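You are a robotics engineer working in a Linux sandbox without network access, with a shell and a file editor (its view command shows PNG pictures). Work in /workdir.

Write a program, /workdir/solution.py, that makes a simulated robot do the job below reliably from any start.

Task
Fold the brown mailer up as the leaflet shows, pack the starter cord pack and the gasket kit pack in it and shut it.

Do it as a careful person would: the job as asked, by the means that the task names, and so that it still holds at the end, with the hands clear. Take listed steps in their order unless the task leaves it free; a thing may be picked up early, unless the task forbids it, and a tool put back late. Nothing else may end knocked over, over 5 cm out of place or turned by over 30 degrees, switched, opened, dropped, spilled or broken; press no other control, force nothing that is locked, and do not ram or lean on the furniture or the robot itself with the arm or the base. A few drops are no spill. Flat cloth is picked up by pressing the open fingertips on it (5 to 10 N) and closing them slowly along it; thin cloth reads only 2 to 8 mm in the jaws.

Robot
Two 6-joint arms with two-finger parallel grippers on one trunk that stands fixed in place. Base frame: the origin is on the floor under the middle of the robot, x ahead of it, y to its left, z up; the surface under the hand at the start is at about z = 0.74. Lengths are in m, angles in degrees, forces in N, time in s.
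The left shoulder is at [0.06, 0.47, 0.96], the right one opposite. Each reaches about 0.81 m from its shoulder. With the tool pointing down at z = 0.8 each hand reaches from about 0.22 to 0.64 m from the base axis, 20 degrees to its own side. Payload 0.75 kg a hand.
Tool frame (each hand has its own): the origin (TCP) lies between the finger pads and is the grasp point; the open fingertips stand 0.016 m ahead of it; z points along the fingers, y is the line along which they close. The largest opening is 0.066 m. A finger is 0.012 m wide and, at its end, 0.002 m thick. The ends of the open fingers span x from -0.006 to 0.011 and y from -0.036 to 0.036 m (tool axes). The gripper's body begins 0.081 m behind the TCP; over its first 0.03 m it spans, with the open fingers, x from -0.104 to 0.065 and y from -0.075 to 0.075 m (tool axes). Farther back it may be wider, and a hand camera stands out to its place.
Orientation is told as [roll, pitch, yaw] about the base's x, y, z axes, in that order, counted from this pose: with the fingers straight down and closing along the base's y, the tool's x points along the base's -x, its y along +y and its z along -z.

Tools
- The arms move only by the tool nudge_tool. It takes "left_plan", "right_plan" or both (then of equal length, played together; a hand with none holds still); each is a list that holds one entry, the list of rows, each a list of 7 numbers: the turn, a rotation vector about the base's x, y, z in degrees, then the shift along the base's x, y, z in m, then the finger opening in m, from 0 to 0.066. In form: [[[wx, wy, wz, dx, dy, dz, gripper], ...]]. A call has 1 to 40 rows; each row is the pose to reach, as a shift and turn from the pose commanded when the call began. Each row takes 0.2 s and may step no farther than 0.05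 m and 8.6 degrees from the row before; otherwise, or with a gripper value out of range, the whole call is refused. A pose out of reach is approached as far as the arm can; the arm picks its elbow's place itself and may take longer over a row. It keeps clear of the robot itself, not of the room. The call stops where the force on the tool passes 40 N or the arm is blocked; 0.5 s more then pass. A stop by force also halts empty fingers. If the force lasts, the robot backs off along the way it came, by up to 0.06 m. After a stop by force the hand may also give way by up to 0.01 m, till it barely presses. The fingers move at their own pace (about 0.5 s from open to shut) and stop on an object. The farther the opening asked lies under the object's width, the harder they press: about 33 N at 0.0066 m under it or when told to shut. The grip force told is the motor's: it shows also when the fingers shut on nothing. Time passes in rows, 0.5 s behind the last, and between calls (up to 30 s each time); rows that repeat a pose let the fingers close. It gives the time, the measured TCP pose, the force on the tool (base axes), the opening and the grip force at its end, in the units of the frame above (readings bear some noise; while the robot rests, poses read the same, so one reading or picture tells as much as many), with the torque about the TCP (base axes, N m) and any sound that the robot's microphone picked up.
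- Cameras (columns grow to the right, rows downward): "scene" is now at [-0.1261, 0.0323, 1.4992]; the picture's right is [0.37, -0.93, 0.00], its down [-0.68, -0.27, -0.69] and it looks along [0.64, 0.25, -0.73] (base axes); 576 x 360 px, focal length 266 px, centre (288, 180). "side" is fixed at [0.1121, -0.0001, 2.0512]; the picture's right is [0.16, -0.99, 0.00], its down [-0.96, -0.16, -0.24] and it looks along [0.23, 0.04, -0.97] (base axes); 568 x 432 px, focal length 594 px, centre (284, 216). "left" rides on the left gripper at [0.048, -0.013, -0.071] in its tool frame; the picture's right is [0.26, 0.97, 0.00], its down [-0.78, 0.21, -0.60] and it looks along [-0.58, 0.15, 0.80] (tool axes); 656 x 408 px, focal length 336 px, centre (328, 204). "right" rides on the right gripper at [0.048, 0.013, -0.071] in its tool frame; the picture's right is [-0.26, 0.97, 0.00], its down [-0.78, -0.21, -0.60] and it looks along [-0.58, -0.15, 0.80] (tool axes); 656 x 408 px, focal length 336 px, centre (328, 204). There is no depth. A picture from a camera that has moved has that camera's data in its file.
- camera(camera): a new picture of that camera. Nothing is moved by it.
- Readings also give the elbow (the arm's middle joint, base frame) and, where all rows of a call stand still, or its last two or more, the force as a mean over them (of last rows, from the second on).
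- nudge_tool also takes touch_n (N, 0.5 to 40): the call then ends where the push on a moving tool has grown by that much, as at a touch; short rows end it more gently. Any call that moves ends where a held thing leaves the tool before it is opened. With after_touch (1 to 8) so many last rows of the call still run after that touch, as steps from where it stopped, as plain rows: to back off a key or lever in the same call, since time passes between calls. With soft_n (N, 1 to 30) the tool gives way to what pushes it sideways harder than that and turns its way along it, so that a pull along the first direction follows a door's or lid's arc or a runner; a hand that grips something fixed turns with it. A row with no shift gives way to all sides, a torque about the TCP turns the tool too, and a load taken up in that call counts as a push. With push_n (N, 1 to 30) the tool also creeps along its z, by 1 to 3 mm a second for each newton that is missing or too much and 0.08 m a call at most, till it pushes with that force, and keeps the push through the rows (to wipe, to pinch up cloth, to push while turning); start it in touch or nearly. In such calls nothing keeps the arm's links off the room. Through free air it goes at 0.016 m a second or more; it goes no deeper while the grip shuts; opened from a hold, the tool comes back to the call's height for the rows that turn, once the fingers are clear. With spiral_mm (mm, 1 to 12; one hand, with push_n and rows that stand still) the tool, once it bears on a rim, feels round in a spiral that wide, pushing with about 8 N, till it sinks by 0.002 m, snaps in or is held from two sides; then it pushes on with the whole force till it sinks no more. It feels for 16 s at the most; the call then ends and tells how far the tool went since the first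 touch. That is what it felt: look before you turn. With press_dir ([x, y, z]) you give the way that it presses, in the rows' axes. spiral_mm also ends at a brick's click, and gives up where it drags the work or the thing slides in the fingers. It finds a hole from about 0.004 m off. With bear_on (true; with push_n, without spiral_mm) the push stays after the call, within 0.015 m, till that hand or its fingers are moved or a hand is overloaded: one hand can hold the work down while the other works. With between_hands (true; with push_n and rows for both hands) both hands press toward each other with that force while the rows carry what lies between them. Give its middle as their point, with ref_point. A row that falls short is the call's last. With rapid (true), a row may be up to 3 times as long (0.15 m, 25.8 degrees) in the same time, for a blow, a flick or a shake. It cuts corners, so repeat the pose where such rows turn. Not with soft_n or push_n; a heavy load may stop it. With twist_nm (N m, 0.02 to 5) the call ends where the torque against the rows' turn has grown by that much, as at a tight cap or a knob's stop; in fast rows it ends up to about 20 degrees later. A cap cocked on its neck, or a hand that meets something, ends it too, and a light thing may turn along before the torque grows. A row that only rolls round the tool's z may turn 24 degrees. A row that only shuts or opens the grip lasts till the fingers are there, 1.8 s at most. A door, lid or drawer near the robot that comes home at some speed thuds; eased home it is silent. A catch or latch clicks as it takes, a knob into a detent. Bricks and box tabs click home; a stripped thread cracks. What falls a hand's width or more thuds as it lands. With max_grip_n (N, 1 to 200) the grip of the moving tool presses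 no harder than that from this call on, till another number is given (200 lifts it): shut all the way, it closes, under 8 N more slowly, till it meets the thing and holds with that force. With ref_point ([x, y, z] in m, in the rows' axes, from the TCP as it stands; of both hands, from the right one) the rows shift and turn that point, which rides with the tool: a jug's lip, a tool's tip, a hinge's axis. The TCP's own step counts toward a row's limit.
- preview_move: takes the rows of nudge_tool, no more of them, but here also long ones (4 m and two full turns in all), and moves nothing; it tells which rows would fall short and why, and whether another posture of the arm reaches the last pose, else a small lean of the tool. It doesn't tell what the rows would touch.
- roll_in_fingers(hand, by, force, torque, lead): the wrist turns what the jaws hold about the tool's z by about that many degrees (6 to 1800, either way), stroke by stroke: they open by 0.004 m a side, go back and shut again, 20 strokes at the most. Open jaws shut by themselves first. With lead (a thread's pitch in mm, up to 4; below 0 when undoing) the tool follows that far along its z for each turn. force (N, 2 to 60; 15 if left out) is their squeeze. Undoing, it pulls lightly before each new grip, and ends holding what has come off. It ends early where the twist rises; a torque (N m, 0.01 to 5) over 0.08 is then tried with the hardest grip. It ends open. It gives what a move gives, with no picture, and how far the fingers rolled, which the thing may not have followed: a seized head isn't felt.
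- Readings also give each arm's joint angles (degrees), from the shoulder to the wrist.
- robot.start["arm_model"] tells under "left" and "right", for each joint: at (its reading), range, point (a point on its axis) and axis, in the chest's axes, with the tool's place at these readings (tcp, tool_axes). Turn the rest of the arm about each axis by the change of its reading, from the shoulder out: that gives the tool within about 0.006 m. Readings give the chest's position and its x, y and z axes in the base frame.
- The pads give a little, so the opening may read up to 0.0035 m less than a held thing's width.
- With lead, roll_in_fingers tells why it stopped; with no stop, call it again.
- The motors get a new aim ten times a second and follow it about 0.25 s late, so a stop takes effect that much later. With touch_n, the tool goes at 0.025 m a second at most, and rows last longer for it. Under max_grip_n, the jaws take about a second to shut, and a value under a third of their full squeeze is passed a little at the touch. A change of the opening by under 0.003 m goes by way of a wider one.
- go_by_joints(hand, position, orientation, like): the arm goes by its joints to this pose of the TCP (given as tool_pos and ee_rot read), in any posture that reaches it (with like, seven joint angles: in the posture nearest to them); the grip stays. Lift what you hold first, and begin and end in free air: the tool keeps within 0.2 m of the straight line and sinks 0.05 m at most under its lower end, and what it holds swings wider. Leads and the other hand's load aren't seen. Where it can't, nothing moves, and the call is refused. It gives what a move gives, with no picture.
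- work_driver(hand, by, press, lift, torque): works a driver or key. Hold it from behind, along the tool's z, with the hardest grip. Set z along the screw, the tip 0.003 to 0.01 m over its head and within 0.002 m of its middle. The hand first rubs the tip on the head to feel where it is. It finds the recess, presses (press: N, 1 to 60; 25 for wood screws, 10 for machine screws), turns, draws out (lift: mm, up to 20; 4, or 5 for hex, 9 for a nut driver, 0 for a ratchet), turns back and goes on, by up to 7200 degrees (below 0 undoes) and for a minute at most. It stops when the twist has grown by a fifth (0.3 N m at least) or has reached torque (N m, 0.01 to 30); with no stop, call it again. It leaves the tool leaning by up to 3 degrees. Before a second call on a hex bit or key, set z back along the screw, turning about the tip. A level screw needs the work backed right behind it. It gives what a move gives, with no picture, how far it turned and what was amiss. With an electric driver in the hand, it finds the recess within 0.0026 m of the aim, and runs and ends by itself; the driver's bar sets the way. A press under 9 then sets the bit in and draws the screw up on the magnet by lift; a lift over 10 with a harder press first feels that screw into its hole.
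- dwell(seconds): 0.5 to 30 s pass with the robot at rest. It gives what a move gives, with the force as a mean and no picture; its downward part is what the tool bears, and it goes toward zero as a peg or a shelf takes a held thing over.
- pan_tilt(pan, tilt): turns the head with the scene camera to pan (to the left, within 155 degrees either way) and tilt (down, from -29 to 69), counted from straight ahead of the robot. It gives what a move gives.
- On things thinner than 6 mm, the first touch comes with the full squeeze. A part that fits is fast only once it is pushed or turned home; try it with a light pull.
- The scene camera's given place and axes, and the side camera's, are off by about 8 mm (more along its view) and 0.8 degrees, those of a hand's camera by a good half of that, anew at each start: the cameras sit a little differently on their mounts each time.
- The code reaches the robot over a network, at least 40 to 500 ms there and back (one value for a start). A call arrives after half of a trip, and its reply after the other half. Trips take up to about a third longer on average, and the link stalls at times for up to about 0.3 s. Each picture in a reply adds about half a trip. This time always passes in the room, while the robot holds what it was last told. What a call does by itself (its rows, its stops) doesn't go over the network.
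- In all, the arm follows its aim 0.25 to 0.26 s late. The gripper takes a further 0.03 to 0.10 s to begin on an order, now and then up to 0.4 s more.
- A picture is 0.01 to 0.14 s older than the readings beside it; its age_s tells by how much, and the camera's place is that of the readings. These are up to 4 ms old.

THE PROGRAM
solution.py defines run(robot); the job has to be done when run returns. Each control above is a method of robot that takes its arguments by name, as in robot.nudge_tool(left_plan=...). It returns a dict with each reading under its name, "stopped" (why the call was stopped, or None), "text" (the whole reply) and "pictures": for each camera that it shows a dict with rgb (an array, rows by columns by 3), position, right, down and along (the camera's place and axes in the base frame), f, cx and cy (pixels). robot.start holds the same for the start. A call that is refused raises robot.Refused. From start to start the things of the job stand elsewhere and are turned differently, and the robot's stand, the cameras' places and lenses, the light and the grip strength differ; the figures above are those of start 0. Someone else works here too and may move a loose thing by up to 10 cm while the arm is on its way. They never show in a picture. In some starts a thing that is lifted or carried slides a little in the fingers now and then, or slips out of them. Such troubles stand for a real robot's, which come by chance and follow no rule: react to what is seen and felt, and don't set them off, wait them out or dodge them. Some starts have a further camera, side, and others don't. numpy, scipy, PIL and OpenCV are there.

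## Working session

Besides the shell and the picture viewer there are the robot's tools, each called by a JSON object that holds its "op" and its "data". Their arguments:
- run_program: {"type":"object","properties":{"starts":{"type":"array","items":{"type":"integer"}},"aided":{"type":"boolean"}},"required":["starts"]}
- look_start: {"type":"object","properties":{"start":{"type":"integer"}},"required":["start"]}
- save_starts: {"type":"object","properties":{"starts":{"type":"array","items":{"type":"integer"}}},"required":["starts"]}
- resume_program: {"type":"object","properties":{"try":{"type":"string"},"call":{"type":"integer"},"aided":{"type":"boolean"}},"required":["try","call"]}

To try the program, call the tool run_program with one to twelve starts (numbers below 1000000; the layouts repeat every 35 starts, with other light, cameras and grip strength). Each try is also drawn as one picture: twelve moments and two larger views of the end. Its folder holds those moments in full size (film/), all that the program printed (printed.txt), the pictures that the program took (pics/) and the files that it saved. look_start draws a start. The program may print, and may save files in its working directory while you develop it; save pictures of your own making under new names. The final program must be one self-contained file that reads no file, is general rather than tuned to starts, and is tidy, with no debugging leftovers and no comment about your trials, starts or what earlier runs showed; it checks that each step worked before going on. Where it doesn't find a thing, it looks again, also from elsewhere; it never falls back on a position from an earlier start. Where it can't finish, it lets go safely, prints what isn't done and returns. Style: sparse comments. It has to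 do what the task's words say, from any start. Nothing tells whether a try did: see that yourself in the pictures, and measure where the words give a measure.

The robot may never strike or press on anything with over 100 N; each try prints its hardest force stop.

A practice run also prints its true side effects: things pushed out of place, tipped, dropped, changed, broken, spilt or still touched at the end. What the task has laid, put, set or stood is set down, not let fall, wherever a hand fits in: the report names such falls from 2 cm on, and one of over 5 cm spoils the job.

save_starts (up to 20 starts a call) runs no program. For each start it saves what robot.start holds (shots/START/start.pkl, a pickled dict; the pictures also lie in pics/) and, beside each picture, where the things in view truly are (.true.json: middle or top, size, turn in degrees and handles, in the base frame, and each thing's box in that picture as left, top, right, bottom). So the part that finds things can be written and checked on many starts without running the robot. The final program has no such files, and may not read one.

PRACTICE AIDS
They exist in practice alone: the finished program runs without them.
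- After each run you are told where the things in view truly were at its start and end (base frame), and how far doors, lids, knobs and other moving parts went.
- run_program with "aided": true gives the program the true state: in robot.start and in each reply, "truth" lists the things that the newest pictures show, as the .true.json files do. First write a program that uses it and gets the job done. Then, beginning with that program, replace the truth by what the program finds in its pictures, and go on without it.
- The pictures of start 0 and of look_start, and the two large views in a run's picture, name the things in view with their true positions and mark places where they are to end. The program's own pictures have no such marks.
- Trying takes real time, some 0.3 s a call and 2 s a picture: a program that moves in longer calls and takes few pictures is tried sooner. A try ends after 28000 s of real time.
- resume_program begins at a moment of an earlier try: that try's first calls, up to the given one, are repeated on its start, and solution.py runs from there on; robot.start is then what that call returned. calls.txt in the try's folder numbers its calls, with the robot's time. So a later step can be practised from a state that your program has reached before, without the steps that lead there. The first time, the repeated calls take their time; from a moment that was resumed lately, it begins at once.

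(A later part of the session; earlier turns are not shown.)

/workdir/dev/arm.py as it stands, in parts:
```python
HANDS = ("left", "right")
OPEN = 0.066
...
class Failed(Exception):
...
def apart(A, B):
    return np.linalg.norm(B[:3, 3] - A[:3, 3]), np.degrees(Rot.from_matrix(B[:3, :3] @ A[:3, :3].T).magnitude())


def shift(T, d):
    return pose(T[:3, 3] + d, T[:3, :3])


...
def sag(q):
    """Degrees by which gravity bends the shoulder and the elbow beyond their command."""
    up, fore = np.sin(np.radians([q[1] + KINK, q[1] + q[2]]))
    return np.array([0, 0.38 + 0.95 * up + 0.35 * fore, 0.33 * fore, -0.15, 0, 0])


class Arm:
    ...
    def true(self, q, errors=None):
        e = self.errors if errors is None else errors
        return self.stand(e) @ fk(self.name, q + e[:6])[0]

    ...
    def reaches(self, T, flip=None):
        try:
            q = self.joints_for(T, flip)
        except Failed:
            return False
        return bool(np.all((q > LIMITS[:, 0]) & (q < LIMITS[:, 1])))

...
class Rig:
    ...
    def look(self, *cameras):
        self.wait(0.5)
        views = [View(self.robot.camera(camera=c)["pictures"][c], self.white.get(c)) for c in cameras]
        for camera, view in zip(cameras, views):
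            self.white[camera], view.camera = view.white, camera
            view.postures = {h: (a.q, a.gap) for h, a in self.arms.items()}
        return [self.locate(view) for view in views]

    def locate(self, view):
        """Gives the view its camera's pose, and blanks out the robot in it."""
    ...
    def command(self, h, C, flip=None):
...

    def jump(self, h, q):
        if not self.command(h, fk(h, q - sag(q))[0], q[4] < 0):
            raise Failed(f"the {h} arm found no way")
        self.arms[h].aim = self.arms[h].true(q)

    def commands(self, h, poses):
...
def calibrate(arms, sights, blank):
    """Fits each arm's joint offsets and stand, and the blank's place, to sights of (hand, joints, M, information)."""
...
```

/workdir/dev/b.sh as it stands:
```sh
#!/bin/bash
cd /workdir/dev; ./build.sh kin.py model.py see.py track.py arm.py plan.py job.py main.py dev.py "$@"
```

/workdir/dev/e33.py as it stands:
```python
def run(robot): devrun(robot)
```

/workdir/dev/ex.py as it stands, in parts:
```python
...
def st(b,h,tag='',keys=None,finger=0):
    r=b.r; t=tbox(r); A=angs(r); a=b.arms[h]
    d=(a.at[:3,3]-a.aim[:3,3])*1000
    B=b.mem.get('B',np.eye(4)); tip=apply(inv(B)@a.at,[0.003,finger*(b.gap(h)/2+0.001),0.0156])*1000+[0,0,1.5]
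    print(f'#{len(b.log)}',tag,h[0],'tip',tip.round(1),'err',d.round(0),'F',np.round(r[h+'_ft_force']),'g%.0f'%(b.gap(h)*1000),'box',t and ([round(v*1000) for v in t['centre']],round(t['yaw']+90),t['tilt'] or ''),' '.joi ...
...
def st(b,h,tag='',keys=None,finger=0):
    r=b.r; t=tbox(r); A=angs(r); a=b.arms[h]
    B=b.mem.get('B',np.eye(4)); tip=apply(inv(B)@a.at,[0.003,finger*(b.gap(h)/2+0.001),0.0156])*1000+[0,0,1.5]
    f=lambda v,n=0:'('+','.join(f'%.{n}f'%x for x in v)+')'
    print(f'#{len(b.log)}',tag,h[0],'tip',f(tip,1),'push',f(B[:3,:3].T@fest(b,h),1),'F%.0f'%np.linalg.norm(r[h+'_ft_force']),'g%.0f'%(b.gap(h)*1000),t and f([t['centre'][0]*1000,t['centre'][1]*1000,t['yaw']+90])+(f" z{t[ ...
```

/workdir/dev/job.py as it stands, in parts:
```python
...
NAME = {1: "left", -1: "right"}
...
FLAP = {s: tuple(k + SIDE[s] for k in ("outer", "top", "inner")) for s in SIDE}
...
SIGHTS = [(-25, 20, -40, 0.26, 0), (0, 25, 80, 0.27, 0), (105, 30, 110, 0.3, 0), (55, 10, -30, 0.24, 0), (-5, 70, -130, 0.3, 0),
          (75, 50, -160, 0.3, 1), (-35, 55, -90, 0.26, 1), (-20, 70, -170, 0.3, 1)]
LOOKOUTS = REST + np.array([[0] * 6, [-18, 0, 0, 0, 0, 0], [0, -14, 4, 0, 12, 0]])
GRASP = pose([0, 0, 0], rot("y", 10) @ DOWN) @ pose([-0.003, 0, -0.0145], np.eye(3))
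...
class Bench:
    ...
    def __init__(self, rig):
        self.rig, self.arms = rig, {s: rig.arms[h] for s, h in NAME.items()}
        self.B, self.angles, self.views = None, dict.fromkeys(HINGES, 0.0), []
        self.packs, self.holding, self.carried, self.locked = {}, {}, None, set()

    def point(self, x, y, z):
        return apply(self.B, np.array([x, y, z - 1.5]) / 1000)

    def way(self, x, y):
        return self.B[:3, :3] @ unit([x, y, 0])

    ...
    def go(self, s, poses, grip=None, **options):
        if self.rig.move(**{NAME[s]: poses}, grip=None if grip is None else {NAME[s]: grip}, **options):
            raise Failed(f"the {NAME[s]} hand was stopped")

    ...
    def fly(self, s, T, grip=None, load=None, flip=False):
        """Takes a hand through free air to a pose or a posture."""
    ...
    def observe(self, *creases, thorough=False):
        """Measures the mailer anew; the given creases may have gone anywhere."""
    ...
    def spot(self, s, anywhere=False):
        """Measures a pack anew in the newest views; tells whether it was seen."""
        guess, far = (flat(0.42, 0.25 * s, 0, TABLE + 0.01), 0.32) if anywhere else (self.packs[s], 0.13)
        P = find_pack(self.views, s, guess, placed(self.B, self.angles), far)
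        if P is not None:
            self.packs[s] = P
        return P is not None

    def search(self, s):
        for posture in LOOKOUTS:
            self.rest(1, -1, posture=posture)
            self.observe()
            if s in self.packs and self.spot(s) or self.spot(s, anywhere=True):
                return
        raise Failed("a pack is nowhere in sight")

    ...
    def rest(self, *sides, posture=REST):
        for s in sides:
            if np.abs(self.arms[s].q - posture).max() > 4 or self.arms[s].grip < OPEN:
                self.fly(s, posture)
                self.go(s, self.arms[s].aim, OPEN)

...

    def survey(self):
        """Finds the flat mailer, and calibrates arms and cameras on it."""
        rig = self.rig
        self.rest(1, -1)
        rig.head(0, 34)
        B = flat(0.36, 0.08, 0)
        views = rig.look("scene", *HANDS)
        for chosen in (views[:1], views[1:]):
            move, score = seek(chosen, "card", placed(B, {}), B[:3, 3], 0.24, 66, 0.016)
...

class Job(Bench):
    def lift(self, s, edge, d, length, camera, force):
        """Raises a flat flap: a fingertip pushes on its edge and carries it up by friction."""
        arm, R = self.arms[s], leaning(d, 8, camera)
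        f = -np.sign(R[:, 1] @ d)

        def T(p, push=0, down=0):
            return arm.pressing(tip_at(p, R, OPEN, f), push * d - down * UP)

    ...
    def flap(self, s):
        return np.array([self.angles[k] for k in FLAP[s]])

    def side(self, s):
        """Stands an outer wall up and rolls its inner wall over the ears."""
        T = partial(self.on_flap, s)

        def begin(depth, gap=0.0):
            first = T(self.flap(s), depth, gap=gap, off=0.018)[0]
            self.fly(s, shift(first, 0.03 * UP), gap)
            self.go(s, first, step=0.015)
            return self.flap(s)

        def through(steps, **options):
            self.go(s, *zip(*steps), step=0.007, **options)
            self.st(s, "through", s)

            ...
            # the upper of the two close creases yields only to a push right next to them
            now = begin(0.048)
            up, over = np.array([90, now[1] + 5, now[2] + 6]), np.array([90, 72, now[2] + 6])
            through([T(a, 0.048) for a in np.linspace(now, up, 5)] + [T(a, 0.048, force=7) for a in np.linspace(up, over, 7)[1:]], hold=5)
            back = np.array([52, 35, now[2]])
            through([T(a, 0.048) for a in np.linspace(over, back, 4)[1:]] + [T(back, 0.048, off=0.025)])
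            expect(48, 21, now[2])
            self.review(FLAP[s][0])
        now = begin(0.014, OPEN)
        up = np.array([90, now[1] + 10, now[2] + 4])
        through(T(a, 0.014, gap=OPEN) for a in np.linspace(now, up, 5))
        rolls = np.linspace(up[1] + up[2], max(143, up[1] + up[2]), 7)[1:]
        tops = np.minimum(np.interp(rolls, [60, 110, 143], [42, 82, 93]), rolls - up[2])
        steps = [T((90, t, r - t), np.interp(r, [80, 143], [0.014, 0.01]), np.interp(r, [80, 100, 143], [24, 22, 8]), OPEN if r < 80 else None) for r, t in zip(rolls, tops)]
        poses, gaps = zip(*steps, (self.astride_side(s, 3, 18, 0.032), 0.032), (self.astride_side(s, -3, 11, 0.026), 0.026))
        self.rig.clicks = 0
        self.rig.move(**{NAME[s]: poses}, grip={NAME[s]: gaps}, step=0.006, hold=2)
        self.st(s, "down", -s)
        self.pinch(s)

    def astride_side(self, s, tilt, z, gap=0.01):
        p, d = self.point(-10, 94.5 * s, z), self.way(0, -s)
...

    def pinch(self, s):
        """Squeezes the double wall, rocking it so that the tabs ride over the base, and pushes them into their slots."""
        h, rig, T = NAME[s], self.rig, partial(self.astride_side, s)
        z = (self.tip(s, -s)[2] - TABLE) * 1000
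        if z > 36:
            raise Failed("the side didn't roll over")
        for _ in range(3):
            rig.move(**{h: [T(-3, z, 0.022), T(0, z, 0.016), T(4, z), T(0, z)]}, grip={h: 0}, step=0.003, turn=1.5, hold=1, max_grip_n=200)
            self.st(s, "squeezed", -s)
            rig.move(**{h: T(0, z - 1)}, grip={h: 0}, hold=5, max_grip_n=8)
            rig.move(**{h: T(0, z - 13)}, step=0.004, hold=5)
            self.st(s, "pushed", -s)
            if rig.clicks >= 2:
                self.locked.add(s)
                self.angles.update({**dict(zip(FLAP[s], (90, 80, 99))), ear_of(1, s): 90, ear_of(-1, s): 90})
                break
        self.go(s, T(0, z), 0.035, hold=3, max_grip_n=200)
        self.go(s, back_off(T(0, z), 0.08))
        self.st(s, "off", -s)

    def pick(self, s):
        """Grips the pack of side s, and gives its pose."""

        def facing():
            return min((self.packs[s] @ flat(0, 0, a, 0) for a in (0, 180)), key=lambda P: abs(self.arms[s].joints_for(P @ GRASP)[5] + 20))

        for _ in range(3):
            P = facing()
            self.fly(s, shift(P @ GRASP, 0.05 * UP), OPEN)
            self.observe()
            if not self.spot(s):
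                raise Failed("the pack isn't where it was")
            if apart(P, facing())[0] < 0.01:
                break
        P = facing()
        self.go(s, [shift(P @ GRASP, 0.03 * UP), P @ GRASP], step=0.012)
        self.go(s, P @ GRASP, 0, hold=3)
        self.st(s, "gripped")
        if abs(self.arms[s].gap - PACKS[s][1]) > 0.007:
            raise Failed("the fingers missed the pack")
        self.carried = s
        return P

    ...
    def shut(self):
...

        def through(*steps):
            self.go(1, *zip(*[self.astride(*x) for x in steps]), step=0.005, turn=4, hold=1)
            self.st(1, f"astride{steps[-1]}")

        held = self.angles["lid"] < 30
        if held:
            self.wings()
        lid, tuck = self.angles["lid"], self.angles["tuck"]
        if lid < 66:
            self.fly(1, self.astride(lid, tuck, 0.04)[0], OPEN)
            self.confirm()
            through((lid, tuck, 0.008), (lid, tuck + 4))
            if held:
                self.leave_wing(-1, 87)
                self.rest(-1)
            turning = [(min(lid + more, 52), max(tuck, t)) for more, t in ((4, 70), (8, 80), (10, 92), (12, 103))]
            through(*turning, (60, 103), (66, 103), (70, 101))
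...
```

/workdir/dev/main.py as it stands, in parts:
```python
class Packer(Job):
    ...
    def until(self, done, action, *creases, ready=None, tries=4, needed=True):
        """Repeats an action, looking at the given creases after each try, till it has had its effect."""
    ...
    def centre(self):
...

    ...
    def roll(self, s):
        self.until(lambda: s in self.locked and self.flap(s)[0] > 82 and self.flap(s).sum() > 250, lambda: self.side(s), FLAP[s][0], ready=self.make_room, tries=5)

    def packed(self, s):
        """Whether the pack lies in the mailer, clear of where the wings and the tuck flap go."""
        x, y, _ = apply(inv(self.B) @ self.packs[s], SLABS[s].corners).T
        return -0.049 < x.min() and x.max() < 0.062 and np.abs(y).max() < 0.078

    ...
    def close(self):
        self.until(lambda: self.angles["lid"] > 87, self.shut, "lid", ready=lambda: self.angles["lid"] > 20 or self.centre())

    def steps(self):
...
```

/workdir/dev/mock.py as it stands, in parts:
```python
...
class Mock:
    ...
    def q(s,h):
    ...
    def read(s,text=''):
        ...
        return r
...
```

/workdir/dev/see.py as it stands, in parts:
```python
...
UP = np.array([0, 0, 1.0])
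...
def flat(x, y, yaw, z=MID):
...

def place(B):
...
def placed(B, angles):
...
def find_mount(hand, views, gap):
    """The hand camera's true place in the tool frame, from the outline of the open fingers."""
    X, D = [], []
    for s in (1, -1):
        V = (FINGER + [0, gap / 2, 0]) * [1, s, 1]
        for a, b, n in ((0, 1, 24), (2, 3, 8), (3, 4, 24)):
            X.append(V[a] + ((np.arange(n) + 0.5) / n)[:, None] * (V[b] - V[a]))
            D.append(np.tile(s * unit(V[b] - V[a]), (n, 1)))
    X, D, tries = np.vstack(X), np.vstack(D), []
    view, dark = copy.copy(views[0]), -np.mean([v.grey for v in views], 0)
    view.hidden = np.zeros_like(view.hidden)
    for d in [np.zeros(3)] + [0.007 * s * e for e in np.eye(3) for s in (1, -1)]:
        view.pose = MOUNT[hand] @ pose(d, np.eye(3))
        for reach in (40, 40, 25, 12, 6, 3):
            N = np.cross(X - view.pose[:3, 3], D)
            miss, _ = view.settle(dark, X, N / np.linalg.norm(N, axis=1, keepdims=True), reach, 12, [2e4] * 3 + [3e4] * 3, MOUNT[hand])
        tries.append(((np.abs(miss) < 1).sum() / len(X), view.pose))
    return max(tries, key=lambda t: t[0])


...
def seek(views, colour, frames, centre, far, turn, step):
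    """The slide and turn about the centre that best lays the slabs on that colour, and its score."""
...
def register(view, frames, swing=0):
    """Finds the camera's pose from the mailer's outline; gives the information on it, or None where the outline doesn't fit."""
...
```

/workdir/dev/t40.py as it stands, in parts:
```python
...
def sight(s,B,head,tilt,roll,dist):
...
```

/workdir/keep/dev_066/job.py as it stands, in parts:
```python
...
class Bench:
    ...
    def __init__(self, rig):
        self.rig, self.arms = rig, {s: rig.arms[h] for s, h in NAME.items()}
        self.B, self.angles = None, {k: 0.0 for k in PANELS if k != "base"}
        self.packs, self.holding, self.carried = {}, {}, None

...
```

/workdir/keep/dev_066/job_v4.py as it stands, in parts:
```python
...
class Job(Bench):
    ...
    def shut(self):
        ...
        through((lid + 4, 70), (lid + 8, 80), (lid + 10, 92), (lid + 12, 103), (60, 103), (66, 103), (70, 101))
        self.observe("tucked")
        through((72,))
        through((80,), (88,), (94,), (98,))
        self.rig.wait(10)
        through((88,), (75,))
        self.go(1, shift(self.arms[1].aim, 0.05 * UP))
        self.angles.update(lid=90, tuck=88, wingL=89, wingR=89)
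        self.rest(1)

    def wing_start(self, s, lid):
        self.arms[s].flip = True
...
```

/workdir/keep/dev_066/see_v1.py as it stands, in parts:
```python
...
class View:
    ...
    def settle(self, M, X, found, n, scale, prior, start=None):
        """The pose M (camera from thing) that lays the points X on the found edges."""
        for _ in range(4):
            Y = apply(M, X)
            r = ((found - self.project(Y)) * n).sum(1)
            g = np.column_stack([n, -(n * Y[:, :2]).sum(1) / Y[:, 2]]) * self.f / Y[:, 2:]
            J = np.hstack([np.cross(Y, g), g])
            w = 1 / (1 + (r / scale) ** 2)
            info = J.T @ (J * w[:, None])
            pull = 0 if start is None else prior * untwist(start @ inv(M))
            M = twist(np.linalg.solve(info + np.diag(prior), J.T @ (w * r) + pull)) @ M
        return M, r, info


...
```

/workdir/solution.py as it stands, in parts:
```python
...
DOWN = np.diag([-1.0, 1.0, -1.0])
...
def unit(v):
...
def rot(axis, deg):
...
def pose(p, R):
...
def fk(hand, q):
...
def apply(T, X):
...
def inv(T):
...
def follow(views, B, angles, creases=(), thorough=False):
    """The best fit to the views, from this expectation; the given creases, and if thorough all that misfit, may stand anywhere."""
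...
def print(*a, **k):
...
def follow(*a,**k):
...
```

```bash
cd /workdir/dev; python3 - <<'E'
def sub(f,a,b):
    s=open(f).read(); assert s.count(a)==1,(f,a,s.count(a)); open(f,'w').write(s.replace(a,b))
sub('arm.py','''    def jump(self, h, q):
        if not self.command(h, fk(h, q - sag(q))[0], q[4] < 0):
            raise Failed(f"the {h} arm found no way")
        self.arms[h].aim = self.arms[h].true(q)
''','''    def jump(self, h, q, splits=2):
        """Goes to a posture by the joints, in halves where the whole way is refused."""
        if self.command(h, fk(h, q - sag(q))[0], q[4] < 0):
            self.arms[h].aim = self.arms[h].true(q)
        elif splits:
            self.jump(h, (self.arms[h].q + q) / 2, splits - 1)
            self.jump(h, q, splits - 1)
        else:
            raise Failed(f"the {h} arm found no way")
''')
s=open('job.py').read()
a=s.index('    def survey(self):'); b=s.index('class Job(Bench)')
s=s[:a]+'''    def find_blank(self):
        """Finds the flat mailer roughly, if need be from elsewhere; gives the views."""
        guess = flat(0.36, 0.08, 0)
        for pan, posture in zip((0, 14, -14), LOOKOUTS):
            self.rest(1, -1, posture=posture)
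            self.rig.head(pan, 34)
            views = self.rig.look("scene", *HANDS)
            for chosen in (views[:1], views[1:]):
                move, score = seek(chosen, "card", placed(guess, {}), guess[:3, 3], 0.24, 66, 0.016)
                if score > 0.3:
                    self.B = move @ guess
                    return views
        raise Failed("no flat mailer in sight")

    def tour(self, s):
        """Views of the flat mailer from many postures of one arm."""
        arm, (x, y, z), views = self.arms[s], self.point(50, 0, 0), []
        for heading, tilt, roll, far, flip in SIGHTS:
            R = rot("z", s * (heading - 90)) @ rot("y", -tilt) @ DOWN @ rot("z", s * roll)
            T = pose([x, s * max(s * y + 0.04, -0.1), z] - R @ apply(arm.mount, far * unit([0, -0.25, 1])), R)
            if arm.reaches(T, flip):
                self.fly(s, T, flip=flip)
                views += self.rig.look(arm.name)
        self.rest(s)
        return views

    def calibrated(self, views):
        """Calibrates the arms and their cameras on views of the flat mailer; tells whether enough of them agree."""
        for arm in self.arms.values():
            arm.mount = find_mount(arm.name, [v for v in views if v.camera == arm.name], arm.gap)
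        for swing in (12, 0):
            fits = [(v, register(self.rig.locate(v), placed(self.B, {}), swing)) for v in views]
            sights = [(v.camera, v.postures[v.camera][0], inv(v.pose) @ self.B, info) for v, info in fits if info is not None]
            blank, misses = calibrate(self.rig.arms, sights, place(self.B))
            self.B = flat(*blank)
        for arm in self.arms.values():
            arm.aim = arm.at
        self.st(1, f"calibrated {len(sights)}/{len(views)} {np.round(np.sort(misses)[len(misses) // 2::4], 1)}")
        return all(sum(sight[0] == h and miss < 8 for sight, miss in zip(sights, misses)) >= 5 for h in HANDS)

    def survey(self):
        for _ in range(3):
            scene, *views = self.find_blank()
            first = follow([scene], self.B, self.angles).B
            views += self.tour(1) + self.tour(-1)
            moved, turned = apart(first, follow(self.rig.look("scene"), first, self.angles).B)
            self.st(1, f"moved {moved:.4f} {turned:.2f}")
            if moved < 0.005 and turned < 1.5 and self.calibrated(views):
                return
        raise Failed("too few clear views of the mailer")


'''+s[b:]
open('job.py','w').write(s)
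sub('see.py',"return max(tries, key=lambda t: t[0])","return max(tries, key=lambda t: t[0])[1]")
sub('job.py',"self.packs, self.holding, self.carried, self.locked = {}, {}, None, set()","self.packs, self.holding, self.carried = {}, {}, None")
sub('job.py',"def side(self, s):","def side(self, s, clicks):")
sub('job.py','''        now = begin(0.014, OPEN)
        up = np.array([90, now[1] + 10, now[2] + 4])
        through(T(a, 0.014, gap=OPEN) for a in np.linspace(now, up, 5))
        rolls = np.linspace(up[1] + up[2], max(143, up[1] + up[2]), 7)[1:]
        tops = np.minimum(np.interp(rolls, [60, 110, 143], [42, 82, 93]), rolls - up[2])
        steps = [T((90, t, r - t), np.interp(r, [80, 143], [0.014, 0.01]), np.interp(r, [80, 100, 143], [24, 22, 8]), OPEN if r < 80 else None) for r, t in zip(rolls, tops)]
''','''        if self.flap(s).sum() < 235:
            now = begin(0.014, OPEN)
            up = np.array([90, now[1] + 10, now[2] + 4])
            through(T(a, 0.014, gap=OPEN) for a in np.linspace(now, up, 5))
            rolls = np.linspace(up[1] + up[2], max(143, up[1] + up[2]), 7)[1:]
            tops = np.minimum(np.interp(rolls, [60, 110, 143], [42, 82, 93]), rolls - up[2])
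            depths, tilts = np.interp(rolls, [80, 143], [0.014, 0.01]), np.interp(rolls, [80, 100, 143], [24, 22, 8])
            steps = [T((90, t, r - t), depth, tilt, OPEN if r < 80 else None) for r, t, depth, tilt in zip(rolls, tops, depths, tilts)]
        else:
            steps = [(shift(self.astride_side(s, 3, z, 0.055), 0.012 * self.way(0, s)), 0.055) for z in (85, 24)]
            self.fly(s, *steps[0])
''')
sub('job.py',"        self.rig.clicks = 0\n","")
sub('job.py',"        self.pinch(s)\n","        self.pinch(s, clicks)\n")
sub('job.py','''    def pinch(self, s):
        """Squeezes the double wall, rocking it so that the tabs ride over the base, and pushes them into their slots."""''','''    def pinch(self, s, clicks):
        """Squeezes the double wall, rocking it so that the tabs ride over the base, and pushes them home till so many clicks are heard."""''')
sub('job.py','''            if rig.clicks >= 2:
                self.locked.add(s)
''','''            if rig.clicks >= clicks:
''')
sub('job.py','''        for _ in range(3):
            P = facing()
            self.fly(s, shift(P @ GRASP, 0.05 * UP), OPEN)
            self.observe()
            if not self.spot(s):
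                raise Failed("the pack isn't where it was")
            if apart(P, facing())[0] < 0.01:
                break
''','''        for _ in range(4):
            P = facing()
            self.fly(s, shift(P @ GRASP, 0.05 * UP), OPEN)
            self.observe()
            if not self.spot(s):
                self.search(s)
            elif np.linalg.norm((P - self.packs[s])[:3, 3]) < 0.015:
                break
        else:
            raise Failed("the pack isn't where it was")
''')
sub('job.py',"        self.go(s, [shift(P @ GRASP, 0.03 * UP), P @ GRASP], step=0.012)","        self.go(s, [shift(P @ GRASP, 0.04 * UP), P @ GRASP], step=0.012)")
sub('job.py','''        lid, tuck = self.angles["lid"], self.angles["tuck"]
''','''        self.rest(1)
        lid, tuck = self.angles["lid"], self.angles["tuck"]
''')
sub('main.py','''        self.until(lambda: s in self.locked and self.flap(s)[0] > 82 and self.flap(s).sum() > 250, lambda: self.side(s), FLAP[s][0], ready=self.make_room, tries=5)
''','''        def rolled():
            return self.flap(s)[0] > 82 and self.flap(s).sum() > 250

        clicks = self.rig.clicks + 2
        self.until(lambda: rolled() and self.rig.clicks >= clicks, lambda: self.side(s, clicks), FLAP[s][0], ready=self.make_room, tries=6, needed=False)
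        if not rolled():
            raise Failed("the side doesn't stay in")
        if self.rig.clicks < clicks:
            print(f"The {NAME[s]} side stays in, but its tabs weren't heard to click.")
''')
sub('main.py','''"""Whether the pack lies in the mailer, clear of where the wings and the tuck flap go."""''','''"""Whether the pack lies in its half of the mailer, clear of where the wings and the tuck flap go."""''')
sub('main.py',"and np.abs(y).max() < 0.078","and -0.006 < (s * y).min() and (s * y).max() < 0.078")
sub('main.py','''        self.until(lambda: self.angles["lid"] > 87, self.shut, "lid", ready=lambda: self.angles["lid"] > 20 or self.centre())
''','''        def closed():
            return self.angles["lid"] > 87 and min(self.angles["wingL"], self.angles["wingR"]) > 70

        self.until(closed, self.shut, "lid", "wingL", "wingR", ready=lambda: self.angles["lid"] > 20 or self.centre(), tries=5)
''')
E
cat > final.py <<'E'
import re,sys
parts=[open(f'/workdir/dev/{n}.py').read() for n in 'kin model see track arm plan job main'.split()]
out=[]
for p in parts:
    L=[l for l in p.splitlines() if not re.match(r'(import|from) ',l) and not re.match(r'\s*self\.st\(',l)]
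    out.append('\n'.join(L).strip('\n'))
head='''"""Folds the mailer as its leaflet shows, packs the starter cord and the gasket kit in it and shuts it."""
import copy
from contextlib import suppress
from functools import partial

import cv2
import numpy as np
from scipy.ndimage import map_coordinates
from scipy.optimize import least_squares
from scipy.sparse.csgraph import dijkstra
from scipy.spatial.transform import Rotation as Rot

'''
open(sys.argv[1] if sys.argv[1:] else '/workdir/solution.py','w').write(head+'\n\n\n'.join(out)+'\n')
E
python3 final.py /tmp/final.py; python3 -m py_compile /tmp/final.py; wc /tmp/final.py; python3 -m pyflakes /tmp/final.py 2>&1 | head; ./b.sh e33.py; OMP_NUM_THREADS=1 python3 mock.py 25; grep -E "==|FAILED|Trying|DONE|held|moved|calib" /tmp/mock/out.txt | cut -c1-170 | tail -32
```

```text
 1584 10179 76652 /tmp/final.py
python3.13: No module named pyflakes
mock 603 calls 959 s sim, 115 s real
== #0 0 find the mailer t=0
#69 moved 0.0000 0.00 l tip (120,218,288) push (1,-3,-8) F0 g66 box(-1,-8,1)  
#69 calibrated 18/18 [1.3 1.6 2.6] l tip (125,223,287) push (0,0,0) F0 g66 box(1,-0,-0)  
== #69 1 find the packs t=99
== #77 2 raise the front wall t=100
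== #166 3 raise the back wall t=241
== #201 4 fold the ears in t=312
== #342 5 square the walls t=572
== #364 6 roll the left side t=605
== #404 7 roll the right side t=687
== #463 8 pack the starter cord t=781
#483 held 0.94 0.0011 0.7 l tip (7,36,85) push (-2,1,9) F0 g50 box(1,0,-0) front=84 outerL=88 wingR=6 
== #493 9 pack the gasket kit t=815
#526 held 0.95 0.0005 0.6 r tip (10,-37,84) push (-2,-1,9) F0 g48 box(1,-1,0) outerL=87 
== #536 10 crease the tuck flap t=856
== #554 11 shut the lid t=887
DONE 959.3999999999997
```

{"op": "run_program", "data": {"starts": [3516,3518,3519,3521,3522,3523,3524,3525,3526,3527,3528,3529]}}

```text
start 3516: the program ran to its end; ended at 1513 s after 733 calls; force stops 0; side effects: none; picture: runs/068_start3516/film.png
truly, at the start (base frame, m): brown mailer middle [0.29, 0.015, 0.741], turned -68.0 degrees; starter cord pack middle [0.433, 0.294, 0.749], turned 45.0 degrees; brown mailer inside top [0.293, 0.017, 0.743], turned -68.0 degrees; gasket kit pack middle [0.417, -0.266, 0.749], turned -83.0 degrees; brown mailer right wall top middle [0.349, -0.134, 0.741], turned to 0.0 degrees (shut 90.0, open 0.0); brown mailer right outer wall middle [0.336, -0.101, 0.741], turned to -0.0 degrees (shut 90.0, open 0.0); brown mailer right inner wall middle [0.361, -0.165, 0.741], turned to 0.0 degrees (shut 90.0, open 0.0); brown mailer right front ear middle [0.252, -0.124, 0.741], turned to -0.0 degrees (shut 90.0, open 0.0); brown mailer left back ear middle [0.328, 0.154, 0.741], turned to 0.0 degrees (shut 90.0, open 0.0); brown mailer left outer wall middle [0.244, 0.131, 0.741], turned to -0.0 degrees (shut 90.0, open 0.0); brown mailer left wall top middle [0.231, 0.164, 0.741], turned to 0.0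 degrees (shut 90.0, open 0.0); brown mailer right back ear middle [0.413, -0.06, 0.741], turned to 0.0 degrees (shut 90.0, open 0.0); brown mailer left lid wing middle [0.413, 0.177, 0.741], turned to 0.0 degrees (shut 90.0, open 0.0); brown mailer left inner wall middle [0.218, 0.195, 0.741], turned to 0.0 degrees (shut 90.0, open 0.0); brown mailer back wall middle [0.372, 0.048, 0.741], turned to -0.0 degrees (shut 90.0, open 0.0); brown mailer front wall middle [0.208, -0.017, 0.741], turned to 0.0 degrees (shut 90.0, open 0.0)
truly, at the end (base frame, m): brown mailer middle [0.398, 0.003, 0.741], turned -92.0 degrees; starter cord pack middle [0.402, 0.036, 0.752], turned 178.0 degrees; brown mailer inside top [0.402, 0.003, 0.743], turned -92.0 degrees; gasket kit pack middle [0.403, -0.028, 0.752], turned 177.0 degrees; brown mailer left wall top middle [0.402, 0.093, 0.805], turned to 79.3 degrees (shut 90.0, open 0.0); brown mailer right wall top middle [0.394, -0.087, 0.805], turned to 75.3 degrees (shut 90.0, open 0.0); brown mailer left front ear middle [0.367, 0.095, 0.774], turned to 89.5 degrees (shut 90.0, open 0.0); brown mailer left outer wall middle [0.402, 0.097, 0.773], turned to 89.6 degrees (shut 90.0, open 0.0); brown mailer left lid wing middle [0.402, 0.085, 0.779], turned to 89.0 degrees (shut 90.0, open 0.0); brown mailer right front ear middle [0.359, -0.085, 0.774], turned to 89.5 degrees (shut 90.0, open 0.0); brown mailer left inner wall middle [0.402, 0.09, 0.775], turned to 100.0 degrees (shut 90.0, open 0.0); brown mailer right outer wall middle [0.394, -0.09, 0.773], turned to 89.7 degrees (shut 90.0, open 0.0); brown mailer right lid wing middle [0.395, -0.079, 0.779], turned to 89.1 degrees (shut 90.0, open 0.0); brown mailer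 right inner wall middle [0.394, -0.083, 0.775], turned to 103.9 degrees (shut 90.0, open 0.0); brown mailer left back ear middle [0.433, 0.092, 0.771], turned to 89.5 degrees (shut 90.0, open 0.0); brown mailer right back ear middle [0.425, -0.088, 0.771], turned to 89.5 degrees (shut 90.0, open 0.0)
truly, parts that move: brown mailer right wall top turns from 90 (shut) to 0 (open) degrees: 0 at the start, 0 to 88.7 on the way, 75.3 at the end; brown mailer right outer wall turns from 90 (shut) to 0 (open) degrees: -0 at the start, -0 to 90.4 on the way, 89.7 at the end; brown mailer right inner wall turns from 90 (shut) to 0 (open) degrees: 0 at the start, -0.1 to 111.1 on the way, 103.9 at the end; brown mailer right front ear turns from 90 (shut) to 0 (open) degrees: -0 at the start, -23.6 to 150.2 on the way, 89.5 at the end; brown mailer left back ear turns from 90 (shut) to 0 (open) degrees: 0 at the start, -21.1 to 154.4 on the way, 89.5 at the end; brown mailer left outer wall turns from 90 (shut) to 0 (open) degrees: -0 at the start, -0.1 to 90.4 on the way, 89.6 at the end; brown mailer left wall top turns from 90 (shut) to 0 (open) degrees: 0 at the start, -0.2 to 91.7 on the way, 79.3 at the end; brown mailer right back ear turns from 90 (shut) to 0 (open) degrees: 0 at the start, -16.5 to 153.7 on the way, 89.5 at the end

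start 3518: the program ran to its end; ended at 487 s after 272 calls; force stops 0; side effects: none; picture: runs/068_start3518/film.png
truly, at the start (base frame, m): brown mailer middle [0.258, -0.01, 0.741], turned -64.0 degrees; starter cord pack middle [0.411, 0.305, 0.749], turned 67.0 degrees; brown mailer inside top [0.261, -0.009, 0.743], turned -64.0 degrees; gasket kit pack middle [0.482, -0.265, 0.749], turned 4.0 degrees; brown mailer right outer wall middle [0.312, -0.123, 0.741], turned to -0.0 degrees (shut 90.0, open 0.0); brown mailer right wall top middle [0.328, -0.154, 0.741], turned to 0.0 degrees (shut 90.0, open 0.0); brown mailer right back ear middle [0.386, -0.076, 0.741], turned to 0.0 degrees (shut 90.0, open 0.0); brown mailer right inner wall middle [0.343, -0.185, 0.741], turned to 0.0 degrees (shut 90.0, open 0.0); brown mailer left back ear middle [0.285, 0.131, 0.741], turned to 0.0 degrees (shut 90.0, open 0.0); brown mailer left lid wing middle [0.369, 0.161, 0.741], turned to 0.0 degrees (shut 90.0, open 0.0); brown mailer right front ear middle [0.23, -0.152, 0.741], turned to -0.0 degrees (shut 90.0, open 0.0); brown mailer back wall middle [0.337, 0.028, 0.741], turned to -0.0 degrees (shut 90.0, open 0.0); brown mailer left outer wall middle [0.203, 0.102, 0.741], turned to -0.0 degrees (shut 90.0, open 0.0); brown mailer lid middle [0.414, 0.066, 0.741], turned to -0.0 degrees (shut 90.0, open 0.0); brown mailer right lid wing middle [0.461, -0.028, 0.741], turned to 0.0 degrees (shut 90.0, open 0.0); brown mailer left wall top middle [0.188, 0.133, 0.741], turned to 0.0 degrees (shut 90.0, open 0.0)
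truly, at the end (base frame, m): brown mailer middle [0.317, 0.052, 0.742], turned -39.0 degrees; starter cord pack middle [0.41, 0.402, 0.749], turned 1.0 degrees; brown mailer inside top [0.319, 0.055, 0.743], turned -39.0 degrees; gasket kit pack middle [0.523, -0.296, 0.749], turned 180.0 degrees; brown mailer left lid wing middle [0.346, 0.254, 0.742], turned to 1.4 degrees (shut 90.0, open 0.0); brown mailer left back ear middle [0.283, 0.192, 0.742], turned to 1.2 degrees (shut 90.0, open 0.0); brown mailer lid middle [0.427, 0.187, 0.742], turned to 0.3 degrees (shut 90.0, open 0.0); brown mailer tuck flap middle [0.48, 0.251, 0.742], turned to 0.0 degrees (shut 90.0, open 0.0); brown mailer back wall middle [0.373, 0.12, 0.742], turned to -0.0 degrees (shut 90.0, open 0.0); brown mailer right front ear middle [0.351, -0.08, 0.764], turned to 32.8 degrees (shut 90.0, open 0.0); brown mailer left outer wall middle [0.22, 0.132, 0.742], turned to 0.6 degrees (shut 90.0, open 0.0); brown mailer left wall top middle [0.193, 0.154, 0.742], turned to 0.2 degrees (shut 90.0, open 0.0); brown mailer left inner wall middle [0.167, 0.175, 0.743], turned to 0.1 degrees (shut 90.0, open 0.0); brown mailer right lid wing middle [0.509, 0.121, 0.742], turned to 0.1 degrees (shut 90.0, open 0.0); brown mailer right inner wall middle [0.467, -0.071, 0.742], turned to 0.1 degrees (shut 90.0, open 0.0); brown mailer right wall top middle [0.44, -0.049, 0.741], turned to 0.1 degrees (shut 90.0, open 0.0)
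truly, parts that move: brown mailer right outer wall turns from 90 (shut) to 0 (open) degrees: -0 at the start, -0.2 to 0.1 on the way, -0.1 at the end; brown mailer right wall top turns from 90 (shut) to 0 (open) degrees: 0 at the start, 0 to 0.1 on the way, 0.1 at the end; brown mailer right back ear turns from 90 (shut) to 0 (open) degrees: 0 at the start, 0 to 0.2 on the way, 0.1 at the end; brown mailer right inner wall turns from 90 (shut) to 0 (open) degrees: 0 at the start, 0 to 0.1 on the way, 0.1 at the end; brown mailer left back ear turns from 90 (shut) to 0 (open) degrees: 0 at the start, 0 to 3 on the way, 1.2 at the end; brown mailer left lid wing turns from 90 (shut) to 0 (open) degrees: 0 at the start, 0 to 2.2 on the way, 1.4 at the end; brown mailer right front ear turns from 90 (shut) to 0 (open) degrees: -0 at the start, -0 to 51.1 on the way, 32.8 at the end; brown mailer back wall turns from 90 (shut) to 0 (open) degrees: -0 at the start, -0 to 0.5 on the way, -0 at the end

start 3519: the program ran to its end; ended at 1325 s after 560 calls; force stops 3, the hardest at 40 N; side effects: none; picture: runs/068_start3519/film.png
truly, at the start (base frame, m): brown mailer middle [0.349, -0.063, 0.741], turned -99.0 degrees; starter cord pack middle [0.568, 0.306, 0.749], turned -143.0 degrees; brown mailer inside top [0.353, -0.064, 0.743], turned -99.0 degrees; gasket kit pack middle [0.432, -0.317, 0.749], turned 100.0 degrees; brown mailer left outer wall middle [0.369, 0.06, 0.741], turned to -0.0 degrees (shut 90.0, open 0.0); brown mailer left wall top middle [0.375, 0.095, 0.741], turned to 0.0 degrees (shut 90.0, open 0.0); brown mailer left inner wall middle [0.381, 0.128, 0.741], turned to 0.0 degrees (shut 90.0, open 0.0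); brown mailer left front ear middle [0.282, 0.064, 0.741], turned to -0.0 degrees (shut 90.0, open 0.0); brown mailer left back ear middle [0.453, 0.036, 0.741], turned to 0.0 degrees (shut 90.0, open 0.0); brown mailer right outer wall middle [0.328, -0.186, 0.741], turned to -0.0 degrees (shut 90.0, open 0.0); brown mailer front wall middle [0.262, -0.049, 0.741], turned to -0.0 degrees (shut 90.0, open 0.0); brown mailer right wall top middle [0.323, -0.221, 0.741], turned to 0.0 degrees (shut 90.0, open 0.0); brown mailer right front ear middle [0.244, -0.162, 0.741], turned to -0.0 degrees (shut 90.0, open 0.0); brown mailer right back ear middle [0.415, -0.191, 0.741], turned to 0.0 degrees (shut 90.0, open 0.0); brown mailer right inner wall middle [0.317, -0.255, 0.741], turned to 0.0 degrees (shut 90.0, open 0.0); brown mailer back wall middle [0.436, -0.078, 0.741], turned to -0.0 degrees (shut 90.0, open 0.0)
truly, at the end (base frame, m): brown mailer middle [0.391, 0.001, 0.741], turned -90.0 degrees; starter cord pack middle [0.395, 0.034, 0.752], turned -180.0 degrees; brown mailer inside top [0.395, 0.001, 0.743], turned -90.0 degrees; gasket kit pack middle [0.395, -0.03, 0.752], turned 1.0 degrees; brown mailer left wall top middle [0.39, 0.091, 0.805], turned to 78.9 degrees (shut 90.0, open 0.0); brown mailer right wall top middle [0.391, -0.089, 0.805], turned to 78.9 degrees (shut 90.0, open 0.0); brown mailer right front ear middle [0.357, -0.089, 0.774], turned to 89.5 degrees (shut 90.0, open 0.0); brown mailer left front ear middle [0.356, 0.091, 0.774], turned to 89.5 degrees (shut 90.0, open 0.0); brown mailer right outer wall middle [0.391, -0.092, 0.773], turned to 89.6 degrees (shut 90.0, open 0.0); brown mailer left outer wall middle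 [0.39, 0.095, 0.773], turned to 89.6 degrees (shut 90.0, open 0.0); brown mailer left lid wing middle [0.394, 0.084, 0.779], turned to 89.0 degrees (shut 90.0, open 0.0); brown mailer right inner wall middle [0.391, -0.085, 0.775], turned to 100.4 degrees (shut 90.0, open 0.0); brown mailer left inner wall middle [0.39, 0.088, 0.775], turned to 100.3 degrees (shut 90.0, open 0.0); brown mailer right back ear middle [0.424, -0.089, 0.772], turned to 89.5 degrees (shut 90.0, open 0.0); brown mailer left back ear middle [0.422, 0.091, 0.772], turned to 89.5 degrees (shut 90.0, open 0.0); brown mailer lid middle [0.394, 0.001, 0.802], turned to 94.0 degrees (shut 90.0, open 0.0)
truly, parts that move: brown mailer left outer wall turns from 90 (shut) to 0 (open) degrees: -0 at the start, -0 to 90.4 on the way, 89.6 at the end; brown mailer left wall top turns from 90 (shut) to 0 (open) degrees: 0 at the start, -0.3 to 87.6 on the way, 78.9 at the end; brown mailer left inner wall turns from 90 (shut) to 0 (open) degrees: 0 at the start, -0.2 to 109.5 on the way, 100.3 at the end; brown mailer left front ear turns from 90 (shut) to 0 (open) degrees: -0 at the start, -25.1 to 154.5 on the way, 89.5 at the end; brown mailer left back ear turns from 90 (shut) to 0 (open) degrees: 0 at the start, -16.8 to 156.1 on the way, 89.5 at the end; brown mailer right outer wall turns from 90 (shut) to 0 (open) degrees: -0 at the start, -0 to 90.4 on the way, 89.6 at the end; brown mailer front wall turns from 90 (shut) to 0 (open) degrees: -0 at the start, -0 to 144.4 on the way, 85.2 at the end; brown mailer right wall top turns from 90 (shut) to 0 (open) degrees: 0 at the start, -0.2 to 89.4 on the way, 78.9 at the end

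start 3521: the program ran to its end; ended at 1093 s after 562 calls; force stops 0; side effects: order gaskets was dropped, not set down; gasket kit pack was let fall 19 cm into its place; picture: runs/068_start3521/film.png
truly, at the start (base frame, m): brown mailer middle [0.323, -0.02, 0.741], turned -91.0 degrees; starter cord pack middle [0.474, 0.273, 0.749], turned 131.0 degrees; brown mailer inside top [0.327, -0.021, 0.743], turned -91.0 degrees; gasket kit pack middle [0.506, -0.216, 0.749], turned -143.0 degrees; brown mailer left inner wall middle [0.326, 0.174, 0.741], turned to 0.0 degrees (shut 90.0, open 0.0); brown mailer left wall top middle [0.326, 0.139, 0.741], turned to 0.0 degrees (shut 90.0, open 0.0); brown mailer left back ear middle [0.412, 0.093, 0.741], turned to 0.0 degrees (shut 90.0, open 0.0); brown mailer left outer wall middle [0.325, 0.105, 0.741], turned to -0.0 degrees (shut 90.0, open 0.0); brown mailer left lid wing middle [0.5, 0.082, 0.741], turned to 0.0 degrees (shut 90.0, open 0.0); brown mailer left front ear middle [0.238, 0.096, 0.741], turned to -0.0 degrees (shut 90.0, open 0.0); brown mailer right wall top middle [0.32, -0.18, 0.741], turned to 0.0 degrees (shut 90.0, open 0.0); brown mailer right outer wall middle [0.321, -0.145, 0.741], turned to -0.0 degrees (shut 90.0, open 0.0); brown mailer right inner wall middle [0.32, -0.215, 0.741], turned to 0.0 degrees (shut 90.0, open 0.0); brown mailer back wall middle [0.411, -0.022, 0.741], turned to -0.0 degrees (shut 90.0, open 0.0); brown mailer right front ear middle [0.235, -0.134, 0.741], turned to -0.0 degrees (shut 90.0, open 0.0); brown mailer right back ear middle [0.408, -0.137, 0.741], turned to 0.0 degrees (shut 90.0, open 0.0)
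truly, at the end (base frame, m): brown mailer middle [0.255, 0.091, 0.741], turned -77.0 degrees; starter cord pack middle [0.255, 0.124, 0.752], turned -167.0 degrees; brown mailer inside top [0.259, 0.092, 0.743], turned -77.0 degrees; gasket kit pack middle [0.255, 0.065, 0.752], turned -167.0 degrees; brown mailer left lid wing middle [0.296, 0.208, 0.859], turned to 0.7 degrees (shut 90.0, open 0.0); brown mailer tuck flap middle [0.328, 0.107, 0.941], turned to -2.6 degrees (shut 90.0, open 0.0); brown mailer lid middle [0.32, 0.105, 0.859], turned to -0.5 degrees (shut 90.0, open 0.0); brown mailer left wall top middle [0.236, 0.179, 0.805], turned to 80.0 degrees (shut 90.0, open 0.0); brown mailer left back ear middle [0.269, 0.186, 0.773], turned to 89.5 degrees (shut 90.0, open 0.0); brown mailer left outer wall middle [0.235, 0.182, 0.773], turned to 89.6 degrees (shut 90.0, open 0.0); brown mailer left inner wall middle [0.236, 0.175, 0.775], turned to 99.2 degrees (shut 90.0, open 0.0); brown mailer left front ear middle [0.203, 0.172, 0.773], turned to 89.5 degrees (shut 90.0, open 0.0); brown mailer back wall middle [0.313, 0.104, 0.773], turned to 85.7 degrees (shut 90.0, open 0.0); brown mailer right lid wing middle [0.343, 0.003, 0.859], turned to 0.0 degrees (shut 90.0, open 0.0); brown mailer front wall middle [0.198, 0.078, 0.773], turned to 86.4 degrees (shut 90.0, open 0.0); brown mailer right wall top middle [0.275, 0.003, 0.805], turned to 79.5 degrees (shut 90.0, open 0.0)
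truly, parts that move: brown mailer left inner wall turns from 90 (shut) to 0 (open) degrees: 0 at the start, -0.4 to 111.1 on the way, 99.2 at the end; brown mailer left wall top turns from 90 (shut) to 0 (open) degrees: 0 at the start, -0.4 to 97.1 on the way, 80 at the end; brown mailer left back ear turns from 90 (shut) to 0 (open) degrees: 0 at the start, -21.3 to 154.2 on the way, 89.5 at the end; brown mailer left outer wall turns from 90 (shut) to 0 (open) degrees: -0 at the start, -0 to 90.3 on the way, 89.6 at the end; brown mailer left lid wing turns from 90 (shut) to 0 (open) degrees: 0 at the start, 0 to 1.4 on the way, 0.7 at the end; brown mailer left front ear turns from 90 (shut) to 0 (open) degrees: -0 at the start, -26.7 to 152 on the way, 89.5 at the end; brown mailer right wall top turns from 90 (shut) to 0 (open) degrees: 0 at the start, -0.1 to 96.9 on the way, 79.5 at the end; brown mailer right outer wall turns from 90 (shut) to 0 (open) degrees: -0 at the start, -0.1 to 90.3 on the way, 89.6 at the end

start 3522: the program ran to its end; ended at 1249 s after 556 calls; force stops 1, the hardest at 40 N; side effects: mailer is still touched; mailer right inner is still touched; mailer left inner is still touched; picture: runs/068_start3522/film.png
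truly, at the start (base frame, m): brown mailer middle [0.376, -0.048, 0.741], turned -110.0 degrees; starter cord pack middle [0.449, 0.302, 0.749], turned 96.0 degrees; brown mailer inside top [0.38, -0.05, 0.743], turned -110.0 degrees; gasket kit pack middle [0.574, -0.337, 0.749], turned 15.0 degrees; brown mailer left front ear middle [0.335, 0.09, 0.741], turned to -0.0 degrees (shut 90.0, open 0.0); brown mailer left outer wall middle [0.42, 0.069, 0.741], turned to -0.0 degrees (shut 90.0, open 0.0); brown mailer left wall top middle [0.432, 0.102, 0.741], turned to 0.0 degrees (shut 90.0, open 0.0); brown mailer left inner wall middle [0.444, 0.134, 0.741], turned to 0.0 degrees (shut 90.0, open 0.0); brown mailer front wall middle [0.294, -0.018, 0.741], turned to 0.0 degrees (shut 90.0, open 0.0); brown mailer left back ear middle [0.497, 0.029, 0.741], turned to 0.0 degrees (shut 90.0, open 0.0); brown mailer back wall middle [0.459, -0.079, 0.741], turned to -0.0 degrees (shut 90.0, open 0.0); brown mailer right front ear middle [0.255, -0.126, 0.741], turned to -0.0 degrees (shut 90.0, open 0.0); brown mailer left lid wing middle [0.577, -0.01, 0.741], turned to 0.0 degrees (shut 90.0, open 0.0); brown mailer right outer wall middle [0.332, -0.165, 0.741], turned to -0.0 degrees (shut 90.0, open 0.0); brown mailer lid middle [0.54, -0.109, 0.741], turned to -0.0 degrees (shut 90.0, open 0.0); brown mailer right back ear middle [0.417, -0.186, 0.741], turned to 0.0 degrees (shut 90.0, open 0.0)
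truly, at the end (base frame, m): brown mailer middle [0.384, -0.03, 0.805], turned -99.0 degrees; starter cord pack middle [0.449, 0.401, 0.749], turned 0.0 degrees; brown mailer inside top [0.388, -0.029, 0.806], turned -99.0 degrees; gasket kit pack middle [0.574, -0.337, 0.749], turned 15.0 degrees; brown mailer right inner wall middle [0.362, -0.157, 0.935], turned to 44.8 degrees (shut 90.0, open 0.0); brown mailer left inner wall middle [0.398, 0.055, 0.77], turned to 103.2 degrees (shut 90.0, open 0.0); brown mailer left front ear middle [0.365, 0.062, 0.766], turned to 89.5 degrees (shut 90.0, open 0.0); brown mailer left outer wall middle [0.399, 0.059, 0.764], turned to 89.7 degrees (shut 90.0, open 0.0); brown mailer right wall top middle [0.363, -0.154, 0.902], turned to 13.5 degrees (shut 90.0, open 0.0); brown mailer left wall top middle [0.402, 0.078, 0.789], turned to 76.0 degrees (shut 90.0, open 0.0); brown mailer left back ear middle [0.431, 0.051, 0.766], turned to 89.5 degrees (shut 90.0, open 0.0); brown mailer right outer wall middle [0.368, -0.124, 0.884], turned to -14.2 degrees (shut 90.0, open 0.0); brown mailer front wall middle [0.329, 0.001, 0.827], turned to 85.3 degrees (shut 90.0, open 0.0); brown mailer right back ear middle [0.409, -0.081, 0.892], turned to 80.3 degrees (shut 90.0, open 0.0); brown mailer back wall middle [0.445, -0.018, 0.828], turned to 86.5 degrees (shut 90.0, open 0.0); brown mailer right front ear middle [0.341, -0.072, 0.895], turned to 72.9 degrees (shut 90.0, open 0.0)
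truly, parts that move: brown mailer left front ear turns from 90 (shut) to 0 (open) degrees: -0 at the start, -24.5 to 153.4 on the way, 89.5 at the end; brown mailer left outer wall turns from 90 (shut) to 0 (open) degrees: -0 at the start, -0 to 90.4 on the way, 89.7 at the end; brown mailer left wall top turns from 90 (shut) to 0 (open) degrees: 0 at the start, -1.4 to 87.4 on the way, 76 at the end; brown mailer left inner wall turns from 90 (shut) to 0 (open) degrees: 0 at the start, -0.1 to 110.2 on the way, 103.2 at the end; brown mailer front wall turns from 90 (shut) to 0 (open) degrees: 0 at the start, 0 to 144.2 on the way, 85.3 at the end; brown mailer left back ear turns from 90 (shut) to 0 (open) degrees: 0 at the start, -17 to 154.6 on the way, 89.5 at the end; brown mailer back wall turns from 90 (shut) to 0 (open) degrees: -0 at the start, -0 to 143.8 on the way, 86.5 at the end; brown mailer right front ear turns from 90 (shut) to 0 (open) degrees: -0 at the start, -17.3 to 152.2 on the way, 72.9 at the end

start 3523: the program did not end by itself; ended at 136 s after 75 calls; force stops 0; side effects: none; picture: runs/068_start3523/film.png
truly, at the start (base frame, m): brown mailer middle [0.366, 0.088, 0.741], turned -110.0 degrees; starter cord pack middle [0.311, 0.389, 0.749], turned -178.0 degrees; brown mailer inside top [0.37, 0.087, 0.743], turned -110.0 degrees; gasket kit pack middle [0.499, -0.178, 0.749], turned 3.0 degrees; brown mailer right outer wall middle [0.322, -0.029, 0.741], turned to -0.0 degrees (shut 90.0, open 0.0); brown mailer right wall top middle [0.31, -0.062, 0.741], turned to 0.0 degrees (shut 90.0, open 0.0); brown mailer right back ear middle [0.407, -0.05, 0.741], turned to 0.0 degrees (shut 90.0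, open 0.0); brown mailer right inner wall middle [0.298, -0.094, 0.741], turned to 0.0 degrees (shut 90.0, open 0.0); brown mailer right front ear middle [0.245, 0.011, 0.741], turned to -0.0 degrees (shut 90.0, open 0.0); brown mailer back wall middle [0.449, 0.057, 0.741], turned to -0.0 degrees (shut 90.0, open 0.0); brown mailer right lid wing middle [0.493, -0.072, 0.741], turned to 0.0 degrees (shut 90.0, open 0.0); brown mailer front wall middle [0.284, 0.119, 0.741], turned to 0.0 degrees (shut 90.0, open 0.0); brown mailer lid middle [0.529, 0.027, 0.741], turned to -0.0 degrees (shut 90.0, open 0.0); brown mailer left front ear middle [0.325, 0.226, 0.741], turned to -0.0 degrees (shut 90.0, open 0.0); brown mailer left outer wall middle [0.41, 0.205, 0.741], turned to -0.0 degrees (shut 90.0, open 0.0); brown mailer left wall top middle [0.422, 0.238, 0.741], turned to 0.0 degrees (shut 90.0, open 0.0)
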